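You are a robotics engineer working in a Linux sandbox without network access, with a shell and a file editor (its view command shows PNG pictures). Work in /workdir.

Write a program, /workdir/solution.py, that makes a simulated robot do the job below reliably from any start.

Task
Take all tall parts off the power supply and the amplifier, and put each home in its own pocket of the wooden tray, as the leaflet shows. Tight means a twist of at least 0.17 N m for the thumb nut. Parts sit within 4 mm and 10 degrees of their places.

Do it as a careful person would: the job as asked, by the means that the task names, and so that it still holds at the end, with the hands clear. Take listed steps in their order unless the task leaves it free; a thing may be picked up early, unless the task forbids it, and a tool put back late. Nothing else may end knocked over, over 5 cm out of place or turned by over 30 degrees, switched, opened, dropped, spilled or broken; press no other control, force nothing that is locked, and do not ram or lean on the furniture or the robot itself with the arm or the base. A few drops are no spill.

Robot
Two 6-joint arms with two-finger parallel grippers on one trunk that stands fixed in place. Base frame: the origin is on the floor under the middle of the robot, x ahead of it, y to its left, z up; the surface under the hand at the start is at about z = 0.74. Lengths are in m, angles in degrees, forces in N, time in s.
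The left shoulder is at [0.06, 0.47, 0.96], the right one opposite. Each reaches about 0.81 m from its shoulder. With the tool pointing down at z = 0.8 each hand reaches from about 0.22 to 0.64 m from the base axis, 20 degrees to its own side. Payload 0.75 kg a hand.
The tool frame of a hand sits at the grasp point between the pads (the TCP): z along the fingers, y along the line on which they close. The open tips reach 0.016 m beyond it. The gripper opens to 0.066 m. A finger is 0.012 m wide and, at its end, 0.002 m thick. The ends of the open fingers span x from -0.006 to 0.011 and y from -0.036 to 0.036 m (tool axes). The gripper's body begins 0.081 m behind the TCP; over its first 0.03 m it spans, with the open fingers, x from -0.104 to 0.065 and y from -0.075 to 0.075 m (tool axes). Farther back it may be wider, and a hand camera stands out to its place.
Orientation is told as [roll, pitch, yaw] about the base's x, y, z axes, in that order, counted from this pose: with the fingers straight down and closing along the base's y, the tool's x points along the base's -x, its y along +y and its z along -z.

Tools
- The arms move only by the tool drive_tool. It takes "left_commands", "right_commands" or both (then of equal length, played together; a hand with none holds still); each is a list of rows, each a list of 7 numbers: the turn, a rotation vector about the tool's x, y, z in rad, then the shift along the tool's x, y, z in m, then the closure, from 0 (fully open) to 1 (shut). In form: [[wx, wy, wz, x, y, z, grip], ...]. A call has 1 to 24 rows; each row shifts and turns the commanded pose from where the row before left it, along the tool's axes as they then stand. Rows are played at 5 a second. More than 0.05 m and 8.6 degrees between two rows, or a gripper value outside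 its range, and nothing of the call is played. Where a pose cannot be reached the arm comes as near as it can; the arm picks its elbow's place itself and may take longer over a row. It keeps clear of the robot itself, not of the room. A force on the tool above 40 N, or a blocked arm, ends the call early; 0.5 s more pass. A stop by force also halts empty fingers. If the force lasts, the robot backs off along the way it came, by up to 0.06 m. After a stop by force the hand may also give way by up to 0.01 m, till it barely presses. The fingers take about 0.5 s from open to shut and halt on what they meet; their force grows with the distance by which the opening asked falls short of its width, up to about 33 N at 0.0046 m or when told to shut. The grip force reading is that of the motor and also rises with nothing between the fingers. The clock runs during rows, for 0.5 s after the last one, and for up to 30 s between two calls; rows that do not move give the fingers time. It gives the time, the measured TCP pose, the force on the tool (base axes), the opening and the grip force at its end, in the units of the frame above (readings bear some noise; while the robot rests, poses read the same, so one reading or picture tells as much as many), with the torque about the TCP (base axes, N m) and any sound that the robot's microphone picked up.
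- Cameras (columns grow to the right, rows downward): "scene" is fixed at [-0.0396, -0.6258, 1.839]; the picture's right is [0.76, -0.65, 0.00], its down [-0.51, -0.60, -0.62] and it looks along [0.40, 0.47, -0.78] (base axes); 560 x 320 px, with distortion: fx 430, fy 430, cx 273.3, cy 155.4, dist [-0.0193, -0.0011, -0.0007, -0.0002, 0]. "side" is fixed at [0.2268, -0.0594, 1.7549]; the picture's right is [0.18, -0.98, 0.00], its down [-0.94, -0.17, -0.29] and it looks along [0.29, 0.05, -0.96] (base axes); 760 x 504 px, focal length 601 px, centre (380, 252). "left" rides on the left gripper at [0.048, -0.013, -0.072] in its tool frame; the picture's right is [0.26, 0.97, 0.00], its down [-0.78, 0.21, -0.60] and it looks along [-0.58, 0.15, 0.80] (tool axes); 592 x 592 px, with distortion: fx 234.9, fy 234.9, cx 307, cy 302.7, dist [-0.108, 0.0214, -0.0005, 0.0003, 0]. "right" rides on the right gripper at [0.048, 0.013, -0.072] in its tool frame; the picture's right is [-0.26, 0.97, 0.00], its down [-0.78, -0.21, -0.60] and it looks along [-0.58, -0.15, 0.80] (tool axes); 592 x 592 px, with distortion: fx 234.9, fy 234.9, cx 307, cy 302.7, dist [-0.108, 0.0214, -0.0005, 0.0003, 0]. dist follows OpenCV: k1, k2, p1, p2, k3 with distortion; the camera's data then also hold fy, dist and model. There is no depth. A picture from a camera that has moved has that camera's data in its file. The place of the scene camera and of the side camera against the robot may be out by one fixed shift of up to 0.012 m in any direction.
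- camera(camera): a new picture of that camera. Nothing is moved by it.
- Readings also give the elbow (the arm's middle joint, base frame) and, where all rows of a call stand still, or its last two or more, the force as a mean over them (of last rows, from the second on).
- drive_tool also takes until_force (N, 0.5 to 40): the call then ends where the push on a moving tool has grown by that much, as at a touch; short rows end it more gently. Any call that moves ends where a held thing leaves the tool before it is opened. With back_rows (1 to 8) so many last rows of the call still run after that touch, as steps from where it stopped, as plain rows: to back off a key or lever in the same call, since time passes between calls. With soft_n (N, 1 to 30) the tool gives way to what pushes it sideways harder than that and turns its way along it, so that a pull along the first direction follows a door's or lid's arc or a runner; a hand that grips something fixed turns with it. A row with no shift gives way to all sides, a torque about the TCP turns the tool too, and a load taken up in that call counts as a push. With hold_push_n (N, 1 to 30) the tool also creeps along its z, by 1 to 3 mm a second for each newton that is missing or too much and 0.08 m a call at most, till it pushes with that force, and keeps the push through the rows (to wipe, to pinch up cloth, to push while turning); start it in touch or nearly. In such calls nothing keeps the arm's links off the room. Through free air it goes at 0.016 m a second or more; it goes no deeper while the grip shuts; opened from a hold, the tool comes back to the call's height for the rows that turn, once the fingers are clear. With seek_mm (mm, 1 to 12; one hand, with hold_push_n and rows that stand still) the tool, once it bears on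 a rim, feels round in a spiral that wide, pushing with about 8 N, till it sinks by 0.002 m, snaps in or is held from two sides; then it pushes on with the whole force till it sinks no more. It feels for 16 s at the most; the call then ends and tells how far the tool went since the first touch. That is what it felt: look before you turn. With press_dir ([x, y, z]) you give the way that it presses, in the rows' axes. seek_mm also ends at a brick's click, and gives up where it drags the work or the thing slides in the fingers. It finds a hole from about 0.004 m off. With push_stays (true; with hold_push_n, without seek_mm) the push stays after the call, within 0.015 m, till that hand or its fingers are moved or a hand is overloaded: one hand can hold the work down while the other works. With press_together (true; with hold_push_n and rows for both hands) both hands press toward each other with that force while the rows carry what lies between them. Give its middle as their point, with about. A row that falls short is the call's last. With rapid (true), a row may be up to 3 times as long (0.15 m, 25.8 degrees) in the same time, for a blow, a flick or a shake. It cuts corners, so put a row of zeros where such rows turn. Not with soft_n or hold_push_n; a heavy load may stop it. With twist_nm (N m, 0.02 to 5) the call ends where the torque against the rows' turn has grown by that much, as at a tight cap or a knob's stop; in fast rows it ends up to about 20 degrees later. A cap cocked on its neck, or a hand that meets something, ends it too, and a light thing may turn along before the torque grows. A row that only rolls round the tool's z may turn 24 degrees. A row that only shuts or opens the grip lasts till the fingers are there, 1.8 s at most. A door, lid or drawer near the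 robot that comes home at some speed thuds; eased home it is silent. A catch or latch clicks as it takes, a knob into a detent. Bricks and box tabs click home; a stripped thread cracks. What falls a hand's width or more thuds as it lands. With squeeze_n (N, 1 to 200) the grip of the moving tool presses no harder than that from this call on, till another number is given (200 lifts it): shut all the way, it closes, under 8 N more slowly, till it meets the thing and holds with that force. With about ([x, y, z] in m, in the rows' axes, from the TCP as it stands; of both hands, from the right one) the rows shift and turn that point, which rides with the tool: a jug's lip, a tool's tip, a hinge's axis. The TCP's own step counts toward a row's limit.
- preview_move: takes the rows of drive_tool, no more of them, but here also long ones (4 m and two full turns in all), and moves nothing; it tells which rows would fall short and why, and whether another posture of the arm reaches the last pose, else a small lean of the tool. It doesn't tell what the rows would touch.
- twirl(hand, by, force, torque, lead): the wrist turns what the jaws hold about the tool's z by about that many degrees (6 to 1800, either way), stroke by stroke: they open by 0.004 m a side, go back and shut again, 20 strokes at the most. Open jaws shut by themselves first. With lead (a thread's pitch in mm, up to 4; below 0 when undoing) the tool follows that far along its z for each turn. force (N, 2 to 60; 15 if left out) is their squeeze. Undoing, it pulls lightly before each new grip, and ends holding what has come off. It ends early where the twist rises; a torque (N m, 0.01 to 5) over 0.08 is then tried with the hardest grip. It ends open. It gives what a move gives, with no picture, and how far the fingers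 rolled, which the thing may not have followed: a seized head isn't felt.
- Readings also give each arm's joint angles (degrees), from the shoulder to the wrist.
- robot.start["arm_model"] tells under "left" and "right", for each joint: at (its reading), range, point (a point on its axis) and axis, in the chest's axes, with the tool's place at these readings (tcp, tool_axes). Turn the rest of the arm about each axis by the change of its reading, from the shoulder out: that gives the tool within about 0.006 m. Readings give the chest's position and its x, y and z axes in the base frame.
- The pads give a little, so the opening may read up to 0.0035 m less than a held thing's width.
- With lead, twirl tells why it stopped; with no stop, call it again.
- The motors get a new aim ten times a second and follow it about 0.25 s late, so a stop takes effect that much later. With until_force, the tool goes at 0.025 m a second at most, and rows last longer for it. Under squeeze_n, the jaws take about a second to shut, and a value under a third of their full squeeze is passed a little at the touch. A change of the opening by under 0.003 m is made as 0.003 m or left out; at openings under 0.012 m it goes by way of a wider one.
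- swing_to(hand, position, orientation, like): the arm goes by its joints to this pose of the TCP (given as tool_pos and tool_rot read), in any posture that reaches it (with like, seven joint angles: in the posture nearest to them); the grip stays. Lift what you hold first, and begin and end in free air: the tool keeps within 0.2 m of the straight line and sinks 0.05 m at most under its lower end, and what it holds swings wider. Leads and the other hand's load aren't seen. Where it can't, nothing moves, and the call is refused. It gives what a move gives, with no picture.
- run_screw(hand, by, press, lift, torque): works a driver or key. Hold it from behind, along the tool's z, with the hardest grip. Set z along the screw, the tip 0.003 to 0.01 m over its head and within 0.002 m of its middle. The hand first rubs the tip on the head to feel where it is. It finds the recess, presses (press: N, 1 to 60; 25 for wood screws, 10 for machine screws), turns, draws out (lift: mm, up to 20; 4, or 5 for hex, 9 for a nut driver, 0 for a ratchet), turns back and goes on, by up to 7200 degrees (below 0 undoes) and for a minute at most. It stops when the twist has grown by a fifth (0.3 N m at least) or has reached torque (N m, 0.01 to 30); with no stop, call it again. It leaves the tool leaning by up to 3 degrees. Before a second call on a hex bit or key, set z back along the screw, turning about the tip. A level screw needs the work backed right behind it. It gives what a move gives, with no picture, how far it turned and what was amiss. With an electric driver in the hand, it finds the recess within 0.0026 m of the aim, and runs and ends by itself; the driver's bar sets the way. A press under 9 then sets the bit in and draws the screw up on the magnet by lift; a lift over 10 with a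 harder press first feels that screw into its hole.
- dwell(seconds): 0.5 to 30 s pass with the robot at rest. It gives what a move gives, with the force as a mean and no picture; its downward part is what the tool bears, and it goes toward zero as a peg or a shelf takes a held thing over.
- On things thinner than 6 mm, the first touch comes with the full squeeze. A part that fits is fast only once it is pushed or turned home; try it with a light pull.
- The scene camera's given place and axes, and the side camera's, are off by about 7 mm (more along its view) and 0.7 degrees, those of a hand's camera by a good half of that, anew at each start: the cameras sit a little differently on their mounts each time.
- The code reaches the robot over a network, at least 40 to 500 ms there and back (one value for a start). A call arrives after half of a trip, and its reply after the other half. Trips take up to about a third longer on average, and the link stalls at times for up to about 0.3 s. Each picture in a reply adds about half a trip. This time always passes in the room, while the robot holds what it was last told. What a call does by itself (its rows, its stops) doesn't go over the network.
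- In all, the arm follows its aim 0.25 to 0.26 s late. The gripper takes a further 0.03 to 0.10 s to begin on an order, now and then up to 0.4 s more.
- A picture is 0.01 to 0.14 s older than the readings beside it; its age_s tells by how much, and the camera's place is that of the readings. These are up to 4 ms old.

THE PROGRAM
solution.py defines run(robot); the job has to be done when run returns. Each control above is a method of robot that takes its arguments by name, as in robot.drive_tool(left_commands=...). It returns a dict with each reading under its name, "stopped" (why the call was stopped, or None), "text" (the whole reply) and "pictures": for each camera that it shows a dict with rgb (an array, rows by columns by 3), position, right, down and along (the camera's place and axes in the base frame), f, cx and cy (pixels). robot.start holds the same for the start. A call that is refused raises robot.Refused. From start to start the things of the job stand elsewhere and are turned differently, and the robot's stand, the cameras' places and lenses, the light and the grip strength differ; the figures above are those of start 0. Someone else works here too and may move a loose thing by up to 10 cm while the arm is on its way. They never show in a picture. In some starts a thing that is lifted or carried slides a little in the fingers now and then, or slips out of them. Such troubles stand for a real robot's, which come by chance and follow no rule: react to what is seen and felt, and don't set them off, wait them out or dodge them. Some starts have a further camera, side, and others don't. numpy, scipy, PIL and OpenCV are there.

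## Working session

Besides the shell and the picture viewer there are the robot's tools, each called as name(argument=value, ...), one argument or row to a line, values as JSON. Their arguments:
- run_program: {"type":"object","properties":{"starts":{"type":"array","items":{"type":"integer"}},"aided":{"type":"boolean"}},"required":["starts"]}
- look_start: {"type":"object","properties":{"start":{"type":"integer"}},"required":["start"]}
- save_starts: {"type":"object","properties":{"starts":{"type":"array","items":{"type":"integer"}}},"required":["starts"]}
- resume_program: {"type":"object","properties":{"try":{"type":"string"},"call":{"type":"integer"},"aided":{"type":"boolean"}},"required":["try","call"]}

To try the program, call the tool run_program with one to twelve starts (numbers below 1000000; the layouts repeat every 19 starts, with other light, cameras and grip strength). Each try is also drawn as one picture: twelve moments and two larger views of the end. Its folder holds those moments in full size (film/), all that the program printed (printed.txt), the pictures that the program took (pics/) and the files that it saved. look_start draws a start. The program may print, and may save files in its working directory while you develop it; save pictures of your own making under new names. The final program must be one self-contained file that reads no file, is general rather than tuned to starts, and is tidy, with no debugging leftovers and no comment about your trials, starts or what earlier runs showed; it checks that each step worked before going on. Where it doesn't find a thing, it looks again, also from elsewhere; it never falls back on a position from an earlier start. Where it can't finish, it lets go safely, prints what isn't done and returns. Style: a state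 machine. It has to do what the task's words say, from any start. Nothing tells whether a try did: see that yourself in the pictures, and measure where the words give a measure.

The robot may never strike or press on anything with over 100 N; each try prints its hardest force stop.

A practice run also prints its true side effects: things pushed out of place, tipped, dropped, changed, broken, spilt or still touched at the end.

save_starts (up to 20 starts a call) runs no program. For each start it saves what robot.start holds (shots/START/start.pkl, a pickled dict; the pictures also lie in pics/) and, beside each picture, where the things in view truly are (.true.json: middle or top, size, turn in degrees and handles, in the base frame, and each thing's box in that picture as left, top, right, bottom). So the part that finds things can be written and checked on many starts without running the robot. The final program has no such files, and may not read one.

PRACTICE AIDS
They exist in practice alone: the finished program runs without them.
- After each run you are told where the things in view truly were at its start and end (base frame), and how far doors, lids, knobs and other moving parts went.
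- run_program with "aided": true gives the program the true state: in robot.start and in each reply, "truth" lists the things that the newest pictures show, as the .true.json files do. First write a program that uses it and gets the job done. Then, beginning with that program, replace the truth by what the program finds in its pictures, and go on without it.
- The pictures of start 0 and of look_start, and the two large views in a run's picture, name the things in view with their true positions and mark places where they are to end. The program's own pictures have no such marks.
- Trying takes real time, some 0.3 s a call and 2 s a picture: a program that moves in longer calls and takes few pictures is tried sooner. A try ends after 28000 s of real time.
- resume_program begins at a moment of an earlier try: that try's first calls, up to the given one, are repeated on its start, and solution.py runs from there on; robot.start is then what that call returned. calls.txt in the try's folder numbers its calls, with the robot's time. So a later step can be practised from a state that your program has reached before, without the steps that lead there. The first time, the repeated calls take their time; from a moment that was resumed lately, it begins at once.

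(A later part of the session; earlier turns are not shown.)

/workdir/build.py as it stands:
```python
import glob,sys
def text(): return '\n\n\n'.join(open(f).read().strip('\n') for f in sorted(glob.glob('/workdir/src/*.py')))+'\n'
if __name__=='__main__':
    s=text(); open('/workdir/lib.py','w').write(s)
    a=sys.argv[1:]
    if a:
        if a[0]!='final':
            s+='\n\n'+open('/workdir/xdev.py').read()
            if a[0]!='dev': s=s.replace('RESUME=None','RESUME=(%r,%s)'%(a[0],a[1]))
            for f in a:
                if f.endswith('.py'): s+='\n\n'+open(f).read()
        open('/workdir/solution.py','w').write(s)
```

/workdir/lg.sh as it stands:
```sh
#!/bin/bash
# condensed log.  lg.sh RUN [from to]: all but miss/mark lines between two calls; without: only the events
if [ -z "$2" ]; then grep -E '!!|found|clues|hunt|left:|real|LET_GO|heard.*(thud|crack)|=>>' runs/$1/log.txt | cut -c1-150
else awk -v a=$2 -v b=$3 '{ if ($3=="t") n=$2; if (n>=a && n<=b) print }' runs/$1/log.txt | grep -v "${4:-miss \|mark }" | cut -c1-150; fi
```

run_program(
  starts=[700,701,702,703,704,705,706,707,708,709],
  aided=true,
)

```text
start 700: the program ran to its end; ended at 1682 s after 756 calls; force stops 0; side effects: none; picture: runs/031_start700/film.png
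truly, at the start (base frame, m): pocket tray middle [0.489, 0.006, 0.746], turned -84.0 degrees; main transformer middle [0.51, 0.383, 0.764], turned -90.0 degrees; little choke middle [0.578, 0.3, 0.76], turned -90.0 degrees; little choke middle [0.442, 0.3, 0.76], turned -90.0 degrees; wide ring coil middle [0.51, 0.3, 0.755], turned -90.0 degrees; narrow ring coil middle [0.442, -0.291, 0.753], turned -90.0 degrees; narrow ring coil middle [0.442, -0.399, 0.753], turned -90.0 degrees; long cooling block middle [0.566, -0.291, 0.764], turned -90.0 degrees; long cooling block middle [0.566, -0.399, 0.764], turned -90.0 degrees; short cooling block middle [0.465, -0.345, 0.759], turned -90.0 degrees; fat capacitor middle [0.58, -0.345, 0.765], turned -90.0 degrees; fat capacitor middle [0.526, -0.345, 0.765], turned -90.0 degrees; slim capacitor middle [0.499, -0.291, 0.759], turned -90.0 degrees; slim capacitor middle [0.499, -0.399, 0.759], turned -90.0 degrees; shield cover middle [0.38, 0.349, 0.766], turned 23.0 degrees; steel brace middle [0.51, 0.383, 0.793], turned -90.0 degrees
truly, at the end (base frame, m): pocket tray middle [0.488, 0.005, 0.746], turned -84.0 degrees; main transformer middle [0.504, 0.194, 0.763], turned -84.0 degrees; little choke middle [0.51, 0.14, 0.759], turned -84.0 degrees; little choke middle [0.515, 0.091, 0.759], turned -84.0 degrees; wide ring coil middle [0.443, 0.187, 0.755], turned -113.0 degrees; narrow ring coil middle [0.453, 0.085, 0.753], turned 36.0 degrees; narrow ring coil middle [0.447, 0.134, 0.753], turned -146.0 degrees; long cooling block middle [0.505, -0.073, 0.763], turned -84.0 degrees; long cooling block middle [0.508, -0.113, 0.763], turned -84.0 degrees; short cooling block middle [0.465, -0.155, 0.758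], turned -84.0 degrees; fat capacitor middle [0.548, -0.149, 0.764], turned -69.0 degrees; fat capacitor middle [0.507, -0.152, 0.764], turned -69.0 degrees; slim capacitor middle [0.536, -0.186, 0.758], turned -69.0 degrees; slim capacitor middle [0.493, -0.193, 0.758], turned -69.0 degrees; shield cover middle [0.53, 0.029, 0.767], turned 96.0 degrees; steel brace middle [0.5, -0.032, 0.75], turned 96.0 degrees
carry: stopped in row 15 (left hand): the held thing left the tool; the commanded pose is now the measured one
All parts are in their pockets.

start 701: the program ran to its end; ended at 2012 s after 981 calls; force stops 0; side effects: none; picture: runs/031_start701/film.png
truly, at the start (base frame, m): pocket tray middle [0.52, 0.008, 0.746], turned 90.0 degrees; main transformer middle [0.51, 0.383, 0.764], turned -90.0 degrees; little choke middle [0.578, 0.3, 0.76], turned -90.0 degrees; little choke middle [0.442, 0.3, 0.76], turned -90.0 degrees; wide ring coil middle [0.51, 0.3, 0.755], turned -90.0 degrees; narrow ring coil middle [0.442, -0.291, 0.753], turned -90.0 degrees; narrow ring coil middle [0.442, -0.399, 0.753], turned -90.0 degrees; long cooling block middle [0.566, -0.291, 0.764], turned -90.0 degrees; long cooling block middle [0.566, -0.399, 0.764], turned -90.0 degrees; short cooling block middle [0.465, -0.345, 0.759], turned -90.0 degrees; fat capacitor middle [0.58, -0.345, 0.765], turned -90.0 degrees; fat capacitor middle [0.526, -0.345, 0.765], turned -90.0 degrees; slim capacitor middle [0.499, -0.291, 0.759], turned -90.0 degrees; slim capacitor middle [0.499, -0.399, 0.759], turned -90.0 degrees; shield cover middle [0.476, 0.522, 0.761], turned -64.0 degrees; steel brace middle [0.51, 0.383, 0.793], turned -90.0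 degrees
truly, at the end (base frame, m): pocket tray middle [0.52, 0.006, 0.746], turned 90.0 degrees; main transformer middle [0.484, -0.179, 0.763], turned 90.0 degrees; little choke middle [0.485, -0.125, 0.759], turned 90.0 degrees; little choke middle [0.484, -0.078, 0.759], turned 90.0 degrees; wide ring coil middle [0.547, -0.179, 0.755], turned -148.0 degrees; narrow ring coil middle [0.545, -0.079, 0.753], turned -104.0 degrees; narrow ring coil middle [0.544, -0.127, 0.753], turned -77.0 degrees; long cooling block middle [0.512, 0.086, 0.763], turned 90.0 degrees; long cooling block middle [0.511, 0.124, 0.763], turned 90.0 degrees; short cooling block middle [0.561, 0.163, 0.758], turned 90.0 degrees; fat capacitor middle [0.476, 0.164, 0.764], turned -15.0 degrees; fat capacitor middle [0.518, 0.165, 0.764], turned -16.0 degrees; slim capacitor middle [0.491, 0.202, 0.758], turned -120.0 degrees; slim capacitor middle [0.533, 0.202, 0.758], turned -105.0 degrees; shield cover middle [0.477, -0.013, 0.767], turned 90.0 degrees; steel brace middle [0.513, 0.045, 0.75], turned -90.0 degrees
All parts are in their pockets.

start 702: the program ran to its end; ended at 1943 s after 1000 calls; force stops 0; side effects: none; picture: runs/031_start702/film.png
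truly, at the start (base frame, m): pocket tray middle [0.441, -0.016, 0.746], turned 88.0 degrees; main transformer middle [0.46, 0.383, 0.764], turned -90.0 degrees; little choke middle [0.528, 0.3, 0.76], turned -90.0 degrees; little choke middle [0.392, 0.3, 0.76], turned -90.0 degrees; wide ring coil middle [0.46, 0.3, 0.755], turned -90.0 degrees; narrow ring coil middle [0.392, -0.291, 0.753], turned -90.0 degrees; narrow ring coil middle [0.392, -0.399, 0.753], turned -90.0 degrees; long cooling block middle [0.516, -0.291, 0.764], turned -90.0 degrees; long cooling block middle [0.516, -0.399, 0.764], turned -90.0 degrees; short cooling block middle [0.415, -0.345, 0.759], turned -90.0 degrees; fat capacitor middle [0.53, -0.345, 0.765], turned -90.0 degrees; fat capacitor middle [0.476, -0.345, 0.765], turned -90.0 degrees; slim capacitor middle [0.449, -0.291, 0.759], turned -90.0 degrees; slim capacitor middle [0.449, -0.399, 0.759], turned -90.0 degrees; shield cover middle [0.672, 0.325, 0.761], turned -140.0 degrees; steel brace middle [0.46, 0.383, 0.793], turned -90.0 degrees
truly, at the end (base frame, m): pocket tray middle [0.442, -0.017, 0.746], turned 88.0 degrees; main transformer middle [0.398, -0.2, 0.763], turned 88.0 degrees; little choke middle [0.402, -0.147, 0.759], turned 87.0 degrees; little choke middle [0.403, -0.098, 0.759], turned 87.0 degrees; wide ring coil middle [0.46, -0.205, 0.755], turned -87.0 degrees; narrow ring coil middle [0.463, -0.103, 0.753], turned -78.0 degrees; narrow ring coil middle [0.463, -0.15, 0.753], turned -66.0 degrees; long cooling block middle [0.439, 0.064, 0.763], turned -93.0 degrees; long cooling block middle [0.437, 0.102, 0.763], turned 88.0 degrees; short cooling block middle [0.488, 0.139, 0.758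], turned 88.0 degrees; fat capacitor middle [0.403, 0.144, 0.764], turned -78.0 degrees; fat capacitor middle [0.444, 0.142, 0.764], turned -32.0 degrees; slim capacitor middle [0.419, 0.18, 0.758], turned -33.0 degrees; slim capacitor middle [0.463, 0.179, 0.758], turned -16.0 degrees; shield cover middle [0.396, -0.036, 0.767], turned -91.0 degrees; steel brace middle [0.436, 0.023, 0.75], turned -92.0 degrees
carry: stopped in row 7 (left hand): the held thing left the tool; the commanded pose is now the measured one
carry: stopped in row 7 (left hand): the held thing left the tool; the commanded pose is now the measured one
All parts are in their pockets.

start 703: the program ran to its end; ended at 1792 s after 760 calls; force stops 0; side effects: none; picture: runs/031_start703/film.png
truly, at the start (base frame, m): pocket tray middle [0.513, -0.007, 0.746], turned -88.0 degrees; main transformer middle [0.51, 0.383, 0.764], turned -90.0 degrees; little choke middle [0.578, 0.3, 0.76], turned -90.0 degrees; little choke middle [0.442, 0.3, 0.76], turned -90.0 degrees; wide ring coil middle [0.51, 0.3, 0.755], turned -90.0 degrees; narrow ring coil middle [0.442, -0.291, 0.753], turned -90.0 degrees; narrow ring coil middle [0.442, -0.399, 0.753], turned -90.0 degrees; long cooling block middle [0.566, -0.291, 0.764], turned -90.0 degrees; long cooling block middle [0.566, -0.399, 0.764], turned -90.0 degrees; short cooling block middle [0.465, -0.345, 0.759], turned -90.0 degrees; fat capacitor middle [0.58, -0.345, 0.765], turned -90.0 degrees; fat capacitor middle [0.526, -0.345, 0.765], turned -90.0 degrees; slim capacitor middle [0.499, -0.291, 0.759], turned -90.0 degrees; slim capacitor middle [0.499, -0.399, 0.759], turned -90.0 degrees; shield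 cover middle [0.673, 0.28, 0.761], turned 110.0 degrees; steel brace middle [0.51, 0.383, 0.793], turned -90.0 degrees
truly, at the end (base frame, m): pocket tray middle [0.511, -0.005, 0.746], turned -87.0 degrees; main transformer middle [0.539, 0.182, 0.763], turned -87.0 degrees; little choke middle [0.542, 0.128, 0.759], turned -88.0 degrees; little choke middle [0.545, 0.082, 0.759], turned -87.0 degrees; wide ring coil middle [0.477, 0.181, 0.755], turned -102.0 degrees; narrow ring coil middle [0.48, 0.08, 0.753], turned -42.0 degrees; narrow ring coil middle [0.48, 0.127, 0.753], turned -29.0 degrees; long cooling block middle [0.523, -0.084, 0.763], turned -87.0 degrees; long cooling block middle [0.525, -0.121, 0.763], turned -87.0 degrees; short cooling block middle [0.479, -0.164, 0.758], turned -87.0 degrees; fat capacitor middle [0.563, -0.161, 0.764], turned -72.0 degrees; fat capacitor middle [0.521, -0.162, 0.764], turned -72.0 degrees; slim capacitor middle [0.55, -0.198, 0.758], turned -72.0 degrees; slim capacitor middle [0.505, -0.2, 0.758], turned -72.0 degrees; shield cover middle [0.556, 0.018, 0.767], turned 93.0 degrees; steel brace middle [0.522, -0.042, 0.75], turned 93.0 degrees
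All parts are in their pockets.

start 704: the program ran to its end; ended at 1433 s after 759 calls; force stops 0; side effects: none; picture: runs/031_start704/film.png
truly, at the start (base frame, m): pocket tray middle [0.484, -0.019, 0.746], turned -85.0 degrees; main transformer middle [0.51, 0.383, 0.764], turned -90.0 degrees; little choke middle [0.578, 0.3, 0.76], turned -90.0 degrees; little choke middle [0.442, 0.3, 0.76], turned -90.0 degrees; wide ring coil middle [0.51, 0.3, 0.755], turned -90.0 degrees; narrow ring coil middle [0.442, -0.291, 0.753], turned -90.0 degrees; narrow ring coil middle [0.442, -0.399, 0.753], turned -90.0 degrees; long cooling block middle [0.566, -0.291, 0.764], turned -90.0 degrees; long cooling block middle [0.566, -0.399, 0.764], turned -90.0 degrees; short cooling block middle [0.465, -0.345, 0.759], turned -90.0 degrees; fat capacitor middle [0.58, -0.345, 0.765], turned -90.0 degrees; fat capacitor middle [0.526, -0.345, 0.765], turned -90.0 degrees; slim capacitor middle [0.499, -0.291, 0.759], turned -90.0 degrees; slim capacitor middle [0.499, -0.399, 0.759], turned -90.0 degrees; shield cover middle [0.573, 0.506, 0.761], turned 76.0 degrees; steel brace middle [0.51, 0.383, 0.793], turned -90.0 degrees
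truly, at the end (base frame, m): pocket tray middle [0.482, -0.021, 0.746], turned -84.0 degrees; main transformer middle [0.499, 0.167, 0.763], turned -84.0 degrees; little choke middle [0.505, 0.113, 0.759], turned -84.0 degrees; little choke middle [0.508, 0.066, 0.759], turned -85.0 degrees; wide ring coil middle [0.438, 0.161, 0.755], turned -113.0 degrees; narrow ring coil middle [0.446, 0.058, 0.753], turned -99.0 degrees; narrow ring coil middle [0.441, 0.109, 0.753], turned 34.0 degrees; long cooling block middle [0.498, -0.099, 0.763], turned -84.0 degrees; long cooling block middle [0.502, -0.138, 0.763], turned -84.0 degrees; short cooling block middle [0.458, -0.183, 0.758], turned -84.0 degrees; fat capacitor middle [0.54, -0.175, 0.764], turned -69.0 degrees; fat capacitor middle [0.5, -0.178, 0.764], turned -69.0 degrees; slim capacitor middle [0.53, -0.215, 0.758], turned -69.0 degrees; slim capacitor middle [0.486, -0.217, 0.758], turned -69.0 degrees; shield cover middle [0.524, 0.002, 0.767], turned 96.0 degrees; steel brace middle [0.493, -0.059, 0.75], turned 95.0 degrees
All parts are in their pockets.

start 705: the program ran to its end; ended at 1492 s after 737 calls; force stops 0; side effects: none; picture: runs/031_start705/film.png
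truly, at the start (base frame, m): pocket tray middle [0.482, -0.041, 0.746], turned -87.0 degrees; main transformer middle [0.51, 0.333, 0.764], turned -90.0 degrees; little choke middle [0.578, 0.25, 0.76], turned -90.0 degrees; little choke middle [0.442, 0.25, 0.76], turned -90.0 degrees; wide ring coil middle [0.51, 0.25, 0.755], turned -90.0 degrees; narrow ring coil middle [0.442, -0.341, 0.753], turned -90.0 degrees; narrow ring coil middle [0.442, -0.449, 0.753], turned -90.0 degrees; long cooling block middle [0.566, -0.341, 0.764], turned -90.0 degrees; long cooling block middle [0.566, -0.449, 0.764], turned -90.0 degrees; short cooling block middle [0.465, -0.395, 0.759], turned -90.0 degrees; fat capacitor middle [0.58, -0.395, 0.765], turned -90.0 degrees; fat capacitor middle [0.526, -0.395, 0.765], turned -90.0 degrees; slim capacitor middle [0.499, -0.341, 0.759], turned -90.0 degrees; slim capacitor middle [0.499, -0.449, 0.759], turned -90.0 degrees; shield cover middle [0.748, 0.243, 0.761], turned -34.0 degrees; steel brace middle [0.51, 0.333, 0.793], turned -90.0 degrees
truly, at the end (base frame, m): pocket tray middle [0.481, -0.042, 0.746], turned -86.0 degrees; main transformer middle [0.506, 0.145, 0.763], turned -86.0 degrees; little choke middle [0.509, 0.091, 0.759], turned -86.0 degrees; little choke middle [0.512, 0.046, 0.759], turned -86.0 degrees; wide ring coil middle [0.443, 0.144, 0.755], turned -102.0 degrees; narrow ring coil middle [0.45, 0.043, 0.753], turned -101.0 degrees; narrow ring coil middle [0.446, 0.089, 0.753], turned 63.0 degrees; long cooling block middle [0.495, -0.12, 0.763], turned -86.0 degrees; long cooling block middle [0.497, -0.158, 0.763], turned -86.0 degrees; short cooling block middle [0.45, -0.201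, 0.758], turned -86.0 degrees; fat capacitor middle [0.535, -0.195, 0.764], turned -71.0 degrees; fat capacitor middle [0.492, -0.2, 0.764], turned -71.0 degrees; slim capacitor middle [0.479, -0.238, 0.758], turned -71.0 degrees; slim capacitor middle [0.522, -0.235, 0.758], turned -56.0 degrees; shield cover middle [0.525, -0.02, 0.767], turned -86.0 degrees; steel brace middle [0.493, -0.08, 0.75], turned 93.0 degrees
All parts are in their pockets.

start 706: the program ran to its end; ended at 1502 s after 759 calls; force stops 0; side effects: none; picture: runs/031_start706/film.png
truly, at the start (base frame, m): pocket tray middle [0.479, -0.017, 0.746], turned -84.0 degrees; main transformer middle [0.51, 0.383, 0.764], turned -90.0 degrees; little choke middle [0.578, 0.3, 0.76], turned -90.0 degrees; little choke middle [0.442, 0.3, 0.76], turned -90.0 degrees; wide ring coil middle [0.51, 0.3, 0.755], turned -90.0 degrees; narrow ring coil middle [0.442, -0.291, 0.753], turned -90.0 degrees; narrow ring coil middle [0.442, -0.399, 0.753], turned -90.0 degrees; long cooling block middle [0.566, -0.291, 0.764], turned -90.0 degrees; long cooling block middle [0.566, -0.399, 0.764], turned -90.0 degrees; short cooling block middle [0.465, -0.345, 0.759], turned -90.0 degrees; fat capacitor middle [0.58, -0.345, 0.765], turned -90.0 degrees; fat capacitor middle [0.526, -0.345, 0.765], turned -90.0 degrees; slim capacitor middle [0.499, -0.291, 0.759], turned -90.0 degrees; slim capacitor middle [0.499, -0.399, 0.759], turned -90.0 degrees; shield cover middle [0.733, 0.351, 0.761], turned -71.0 degrees; steel brace middle [0.51, 0.383, 0.793], turned -90.0 degrees
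truly, at the end (base frame, m): pocket tray middle [0.479, -0.017, 0.746], turned -84.0 degrees; main transformer middle [0.495, 0.171, 0.763], turned -84.0 degrees; little choke middle [0.502, 0.116, 0.759], turned -84.0 degrees; little choke middle [0.507, 0.071, 0.759], turned -84.0 degrees; wide ring coil middle [0.431, 0.166, 0.755], turned -114.0 degrees; narrow ring coil middle [0.445, 0.063, 0.753], turned -96.0 degrees; narrow ring coil middle [0.442, 0.112, 0.753], turned 22.0 degrees; long cooling block middle [0.495, -0.097, 0.763], turned -84.0 degrees; long cooling block middle [0.5, -0.133, 0.763], turned -84.0 degrees; short cooling block middle [0.455, -0.177, 0.758], turned -84.0 degrees; fat capacitor middle [0.539, -0.171, 0.764], turned -69.0 degrees; fat capacitor middle [0.498, -0.175, 0.764], turned -69.0 degrees; slim capacitor middle [0.529, -0.21, 0.758], turned -69.0 degrees; slim capacitor middle [0.484, -0.214, 0.758], turned -69.0 degrees; shield cover middle [0.522, 0.006, 0.767], turned -84.0 degrees; steel brace middle [0.492, -0.055, 0.75], turned 96.0 degrees
All parts are in their pockets.

start 707: the program ran to its end; ended at 1669 s after 796 calls; force stops 0; side effects: none; picture: runs/031_start707/film.png
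truly, at the start (base frame, m): pocket tray middle [0.528, -0.003, 0.746], turned -87.0 degrees; main transformer middle [0.51, 0.383, 0.764], turned -90.0 degrees; little choke middle [0.578, 0.3, 0.76], turned -90.0 degrees; little choke middle [0.442, 0.3, 0.76], turned -90.0 degrees; wide ring coil middle [0.51, 0.3, 0.755], turned -90.0 degrees; narrow ring coil middle [0.442, -0.291, 0.753], turned -90.0 degrees; narrow ring coil middle [0.442, -0.399, 0.753], turned -90.0 degrees; long cooling block middle [0.566, -0.291, 0.764], turned -90.0 degrees; long cooling block middle [0.566, -0.399, 0.764], turned -90.0 degrees; short cooling block middle [0.465, -0.345, 0.759], turned -90.0 degrees; fat capacitor middle [0.58, -0.345, 0.765], turned -90.0 degrees; fat capacitor middle [0.526, -0.345, 0.765], turned -90.0 degrees; slim capacitor middle [0.499, -0.291, 0.759], turned -90.0 degrees; slim capacitor middle [0.499, -0.399, 0.759], turned -90.0 degrees; shield cover middle [0.387, 0.255, 0.766], turned 86.0 degrees; steel brace middle [0.51, 0.383, 0.793], turned -90.0 degrees
truly, at the end (base frame, m): pocket tray middle [0.528, -0.001, 0.746], turned -87.0 degrees; main transformer middle [0.553, 0.187, 0.763], turned -87.0 degrees; little choke middle [0.557, 0.131, 0.759], turned -87.0 degrees; little choke middle [0.56, 0.084, 0.759], turned -87.0 degrees; wide ring coil middle [0.492, 0.183, 0.755], turned -101.0 degrees; narrow ring coil middle [0.496, 0.083, 0.753], turned -116.0 degrees; narrow ring coil middle [0.493, 0.132, 0.753], turned -28.0 degrees; long cooling block middle [0.539, -0.081, 0.763], turned -87.0 degrees; long cooling block middle [0.541, -0.118, 0.763], turned -87.0 degrees; short cooling block middle [0.496, -0.161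, 0.758], turned -87.0 degrees; fat capacitor middle [0.581, -0.155, 0.764], turned -73.0 degrees; fat capacitor middle [0.538, -0.159, 0.764], turned -72.0 degrees; slim capacitor middle [0.567, -0.194, 0.758], turned -72.0 degrees; slim capacitor middle [0.525, -0.197, 0.758], turned -72.0 degrees; shield cover middle [0.571, 0.02, 0.767], turned -87.0 degrees; steel brace middle [0.538, -0.04, 0.75], turned 92.0 degrees
All parts are in their pockets.

start 708: the program ran to its end; ended at 1923 s after 1023 calls; force stops 0; side effects: none; picture: runs/031_start708/film.png
truly, at the start (base frame, m): pocket tray middle [0.484, -0.018, 0.746], turned 94.0 degrees; main transformer middle [0.51, 0.383, 0.764], turned -90.0 degrees; little choke middle [0.578, 0.3, 0.76], turned -90.0 degrees; little choke middle [0.442, 0.3, 0.76], turned -90.0 degrees; wide ring coil middle [0.51, 0.3, 0.755], turned -90.0 degrees; narrow ring coil middle [0.442, -0.291, 0.753], turned -90.0 degrees; narrow ring coil middle [0.442, -0.399, 0.753], turned -90.0 degrees; long cooling block middle [0.566, -0.291, 0.764], turned -90.0 degrees; long cooling block middle [0.566, -0.399, 0.764], turned -90.0 degrees; short cooling block middle [0.465, -0.345, 0.759], turned -90.0 degrees; fat capacitor middle [0.58, -0.345, 0.765], turned -90.0 degrees; fat capacitor middle [0.526, -0.345, 0.765], turned -90.0 degrees; slim capacitor middle [0.499, -0.291, 0.759], turned -90.0 degrees; slim capacitor middle [0.499, -0.399, 0.759], turned -90.0 degrees; shield cover middle [0.633, 0.405, 0.766], turned -99.0 degrees; steel brace middle [0.51, 0.383, 0.793], turned -90.0 degrees
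truly, at the end (base frame, m): pocket tray middle [0.484, -0.018, 0.746], turned 94.0 degrees; main transformer middle [0.461, -0.206, 0.763], turned 94.0 degrees; little choke middle [0.458, -0.15, 0.759], turned 94.0 degrees; little choke middle [0.454, -0.103, 0.759], turned 94.0 degrees; wide ring coil middle [0.522, -0.202, 0.755], turned -73.0 degrees; narrow ring coil middle [0.516, -0.099, 0.753], turned -70.0 degrees; narrow ring coil middle [0.517, -0.148, 0.753], turned -73.0 degrees; long cooling block middle [0.471, 0.061, 0.763], turned 94.0 degrees; long cooling block middle [0.469, 0.099, 0.763], turned 93.0 degrees; short cooling block middle [0.515, 0.143, 0.758], turned 94.0 degrees; fat capacitor middle [0.471, 0.14, 0.764], turned -86.0 degrees; fat capacitor middle [0.431, 0.137, 0.764], turned -86.0 degrees; slim capacitor middle [0.485, 0.18, 0.758], turned -100.0 degrees; slim capacitor middle [0.442, 0.176, 0.758], turned -101.0 degrees; shield cover middle [0.443, -0.042, 0.767], turned -86.0 degrees; steel brace middle [0.474, 0.02, 0.75], turned -86.0 degrees
All parts are in their pockets.

start 709: the program ran to its end; ended at 1652 s after 772 calls; force stops 0; side effects: none; picture: runs/031_start709/film.png
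truly, at the start (base frame, m): pocket tray middle [0.551, 0.021, 0.746], turned -89.0 degrees; main transformer middle [0.51, 0.383, 0.764], turned -90.0 degrees; little choke middle [0.578, 0.3, 0.76], turned -90.0 degrees; little choke middle [0.442, 0.3, 0.76], turned -90.0 degrees; wide ring coil middle [0.51, 0.3, 0.755], turned -90.0 degrees; narrow ring coil middle [0.442, -0.291, 0.753], turned -90.0 degrees; narrow ring coil middle [0.442, -0.399, 0.753], turned -90.0 degrees; long cooling block middle [0.566, -0.291, 0.764], turned -90.0 degrees; long cooling block middle [0.566, -0.399, 0.764], turned -90.0 degrees; short cooling block middle [0.465, -0.345, 0.759], turned -90.0 degrees; fat capacitor middle [0.58, -0.345, 0.765], turned -90.0 degrees; fat capacitor middle [0.526, -0.345, 0.765], turned -90.0 degrees; slim capacitor middle [0.499, -0.291, 0.759], turned -90.0 degrees; slim capacitor middle [0.499, -0.399, 0.759], turned -90.0 degrees; shield cover middle [0.492, 0.465, 0.761], turned 28.0 degrees; steel brace middle [0.51, 0.383, 0.793], turned -90.0 degrees
truly, at the end (base frame, m): pocket tray middle [0.552, 0.021, 0.746], turned -89.0 degrees; main transformer middle [0.585, 0.206, 0.763], turned -89.0 degrees; little choke middle [0.587, 0.152, 0.759], turned -90.0 degrees; little choke middle [0.588, 0.105, 0.759], turned -89.0 degrees; wide ring coil middle [0.523, 0.207, 0.755], turned -103.0 degrees; narrow ring coil middle [0.525, 0.105, 0.753], turned -59.0 degrees; narrow ring coil middle [0.523, 0.152, 0.753], turned -16.0 degrees; long cooling block middle [0.562, -0.058, 0.763], turned -90.0 degrees; long cooling block middle [0.56, -0.098, 0.763], turned -89.0 degrees; short cooling block middle [0.514, -0.137, 0.758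], turned -89.0 degrees; fat capacitor middle [0.597, -0.138, 0.764], turned -74.0 degrees; fat capacitor middle [0.558, -0.138, 0.764], turned -74.0 degrees; slim capacitor middle [0.539, -0.176, 0.758], turned -74.0 degrees; slim capacitor middle [0.582, -0.176, 0.758], turned -74.0 degrees; shield cover middle [0.596, 0.04, 0.767], turned 91.0 degrees; steel brace middle [0.561, -0.018, 0.75], turned 91.0 degrees
All parts are in their pockets.
```

```bash
cd /workdir && python3 build.py final; python3 t_open.py 031 | grep -v "asked 66.0 got 6[34]"; python3 t_coil.py NONE 031; for d in runs/031_*; do echo "$d: $(grep -E '!!' $d/log.txt | cut -c6-70 | tr '\n' ';') $(grep -E 'left:' $d/log.txt | grep -c lost) rejected; $(grep -cE '=> .* coil loose' $d/log.txt) coil legs from loose"; done
```

```text
10 runs 620 openings; releases 237
(array([  0,  32, 259, 312,  13,   0,   0,   1,   3,   0,   0]), array([-9. , -1. , -0.5,  0. ,  0.5,  1. ,  1.5,  2. ,  3. ,  5. , 10. ,
       70. ]))
031_start702 381 narrow coil home lean 0 from 32.3 asked 41.0 got 36.2 next 33.3 [ 1. -0.  1.] gf 0.1
031_start702 408 narrow coil home lean 0 from 31.4 asked 41.0 got 36.2 next 32.3 [ 0. -0.  0.] gf 0.0
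031_start707 421 narrow coil home lean 0 from 32.3 asked 41.0 got 36.1 next 32.8 [-0.  0.  0.] gf 0.0
nut 20 over [0.7 0.9 1. ] down [1.  2.  2.8] seen [1.4 2.  2.2] seen-down [0.8 1.4 1.6]
brace 10 over [0.7 1.  1. ] down [0.7 1.5 1.8] seen [1.1 1.6 1.8] seen-down [0.5 0.9 1.1]
cover 10 over [0.7 0.9 1.7] down [0.9 1.1 1.2] seen [1.4 1.7 1.9] seen-down [0.8 1.7 1.8]
narrow coil 21 over [0.5 0.9 1.3] down [0.9 2.4 3.8] seen [1.3 2.7 3.3] seen-down [1.2 2.  2.8]
wide coil 11 over [0.6 1.  1.3] down [1.2 2.2 2.9] seen [0.7 2.3 3. ] seen-down [0.7 1.  1.1]
choke 20 over [0.6 1.1 1.9] down [0.8 2.1 2.4] seen [1.1 1.8 2. ] seen-down [0.7 1.5 1.7]
transformer 10 over [0.7 1.  1. ] down [0.8 1.3 1.7] seen [0.9 1.3 2.1] seen-down [0.5 1.1 2.3]
short block 10 over [0.5 1.  1. ] down [1.  1.9 2.8] seen [1.1 2.  2.4] seen-down [0.5 0.8 1.3]
slim capacitor 20 over [0.6 0.8 0.9] down [0.9 1.9 2.3] seen [1.  1.7 1.9] seen-down [0.6 1.  1. ]
long block 20 over [0.8 1.  1. ] down [1.2 2.3 3.3] seen [1.  2.  2.3] seen-down [0.5 1.2 2.2]
fat capacitor 20 over [0.5 0.8 0.9] down [1.1 2.1 3.3] seen [0.9 2.2 2.5] seen-down [0.8 1.6 1.9]
runs/031_start700: carry nut 229 stopped in row 15 (left hand): the held thing left ;doubted at release nut 265; 0 rejected; 1 coil legs from loose
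runs/031_start701:  1 rejected; 1 coil legs from loose
runs/031_start702: doubted at release brace 305;carry wide coil 428 stopped in row 7 (left hand): the held thing ;doubted at release wide coil 485;carry choke 510 stopped in row 7 (left hand): the held thing left; 0 rejected; 2 coil legs from loose
runs/031_start703:  0 rejected; 2 coil legs from loose
runs/031_start704:  0 rejected; 2 coil legs from loose
runs/031_start705:  0 rejected; 0 coil legs from loose
runs/031_start706: doubted at release narrow coil 439; 0 rejected; 1 coil legs from loose
runs/031_start707:  0 rejected; 2 coil legs from loose
runs/031_start708: missed cover 319;doubted at reach long block 819; 1 rejected; 2 coil legs from loose
runs/031_start709: missed cover 343; 0 rejected; 2 coil legs from loose
```

```bash
cd /workdir; cp solution.py lib032.py; rm -rf src_032; cp -r src src_032; for s in 701 706 708; do echo == $s; ./lg.sh 031_start$s | grep -E "left:.*lost|!!|found" | grep -v "found cover" | cut -c1-135; done; awk 'length>120' solution.py | wc -l; grep -cE "pickle|/workdir|truth|Replay" solution.py; python3 -m pyflakes solution.py 2>&1 | head -3
```

```text
== 701
  left: [4] [('narrow coil', 'lost')]
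  found narrow coil [0.54, -0.124, 0.755] tilt 3 yaw 90 TRUE d [-4, 3, 2] tilt 0 yaw -77.0
== 706
  !! doubted at release narrow coil 439
  found narrow coil [0.445, 0.11, 0.754] tilt 3 yaw 21 TRUE d [3, -2, 1] tilt 0 yaw 22.0
== 708
  !! missed cover 319
  left: [3, 4] [('narrow coil', 'lost')]
  found narrow coil [0.521, -0.147, 0.754] tilt 2 yaw 0 TRUE d [4, 1, 1] tilt 0 yaw -72.0
  !! doubted at reach long block 819
  found long block [0.368, -0.029, 0.758] tilt 2 yaw -2 TRUE d [2, 1, 1] tilt 0 yaw -2.0
0
0
python3.13: No module named pyflakes
```

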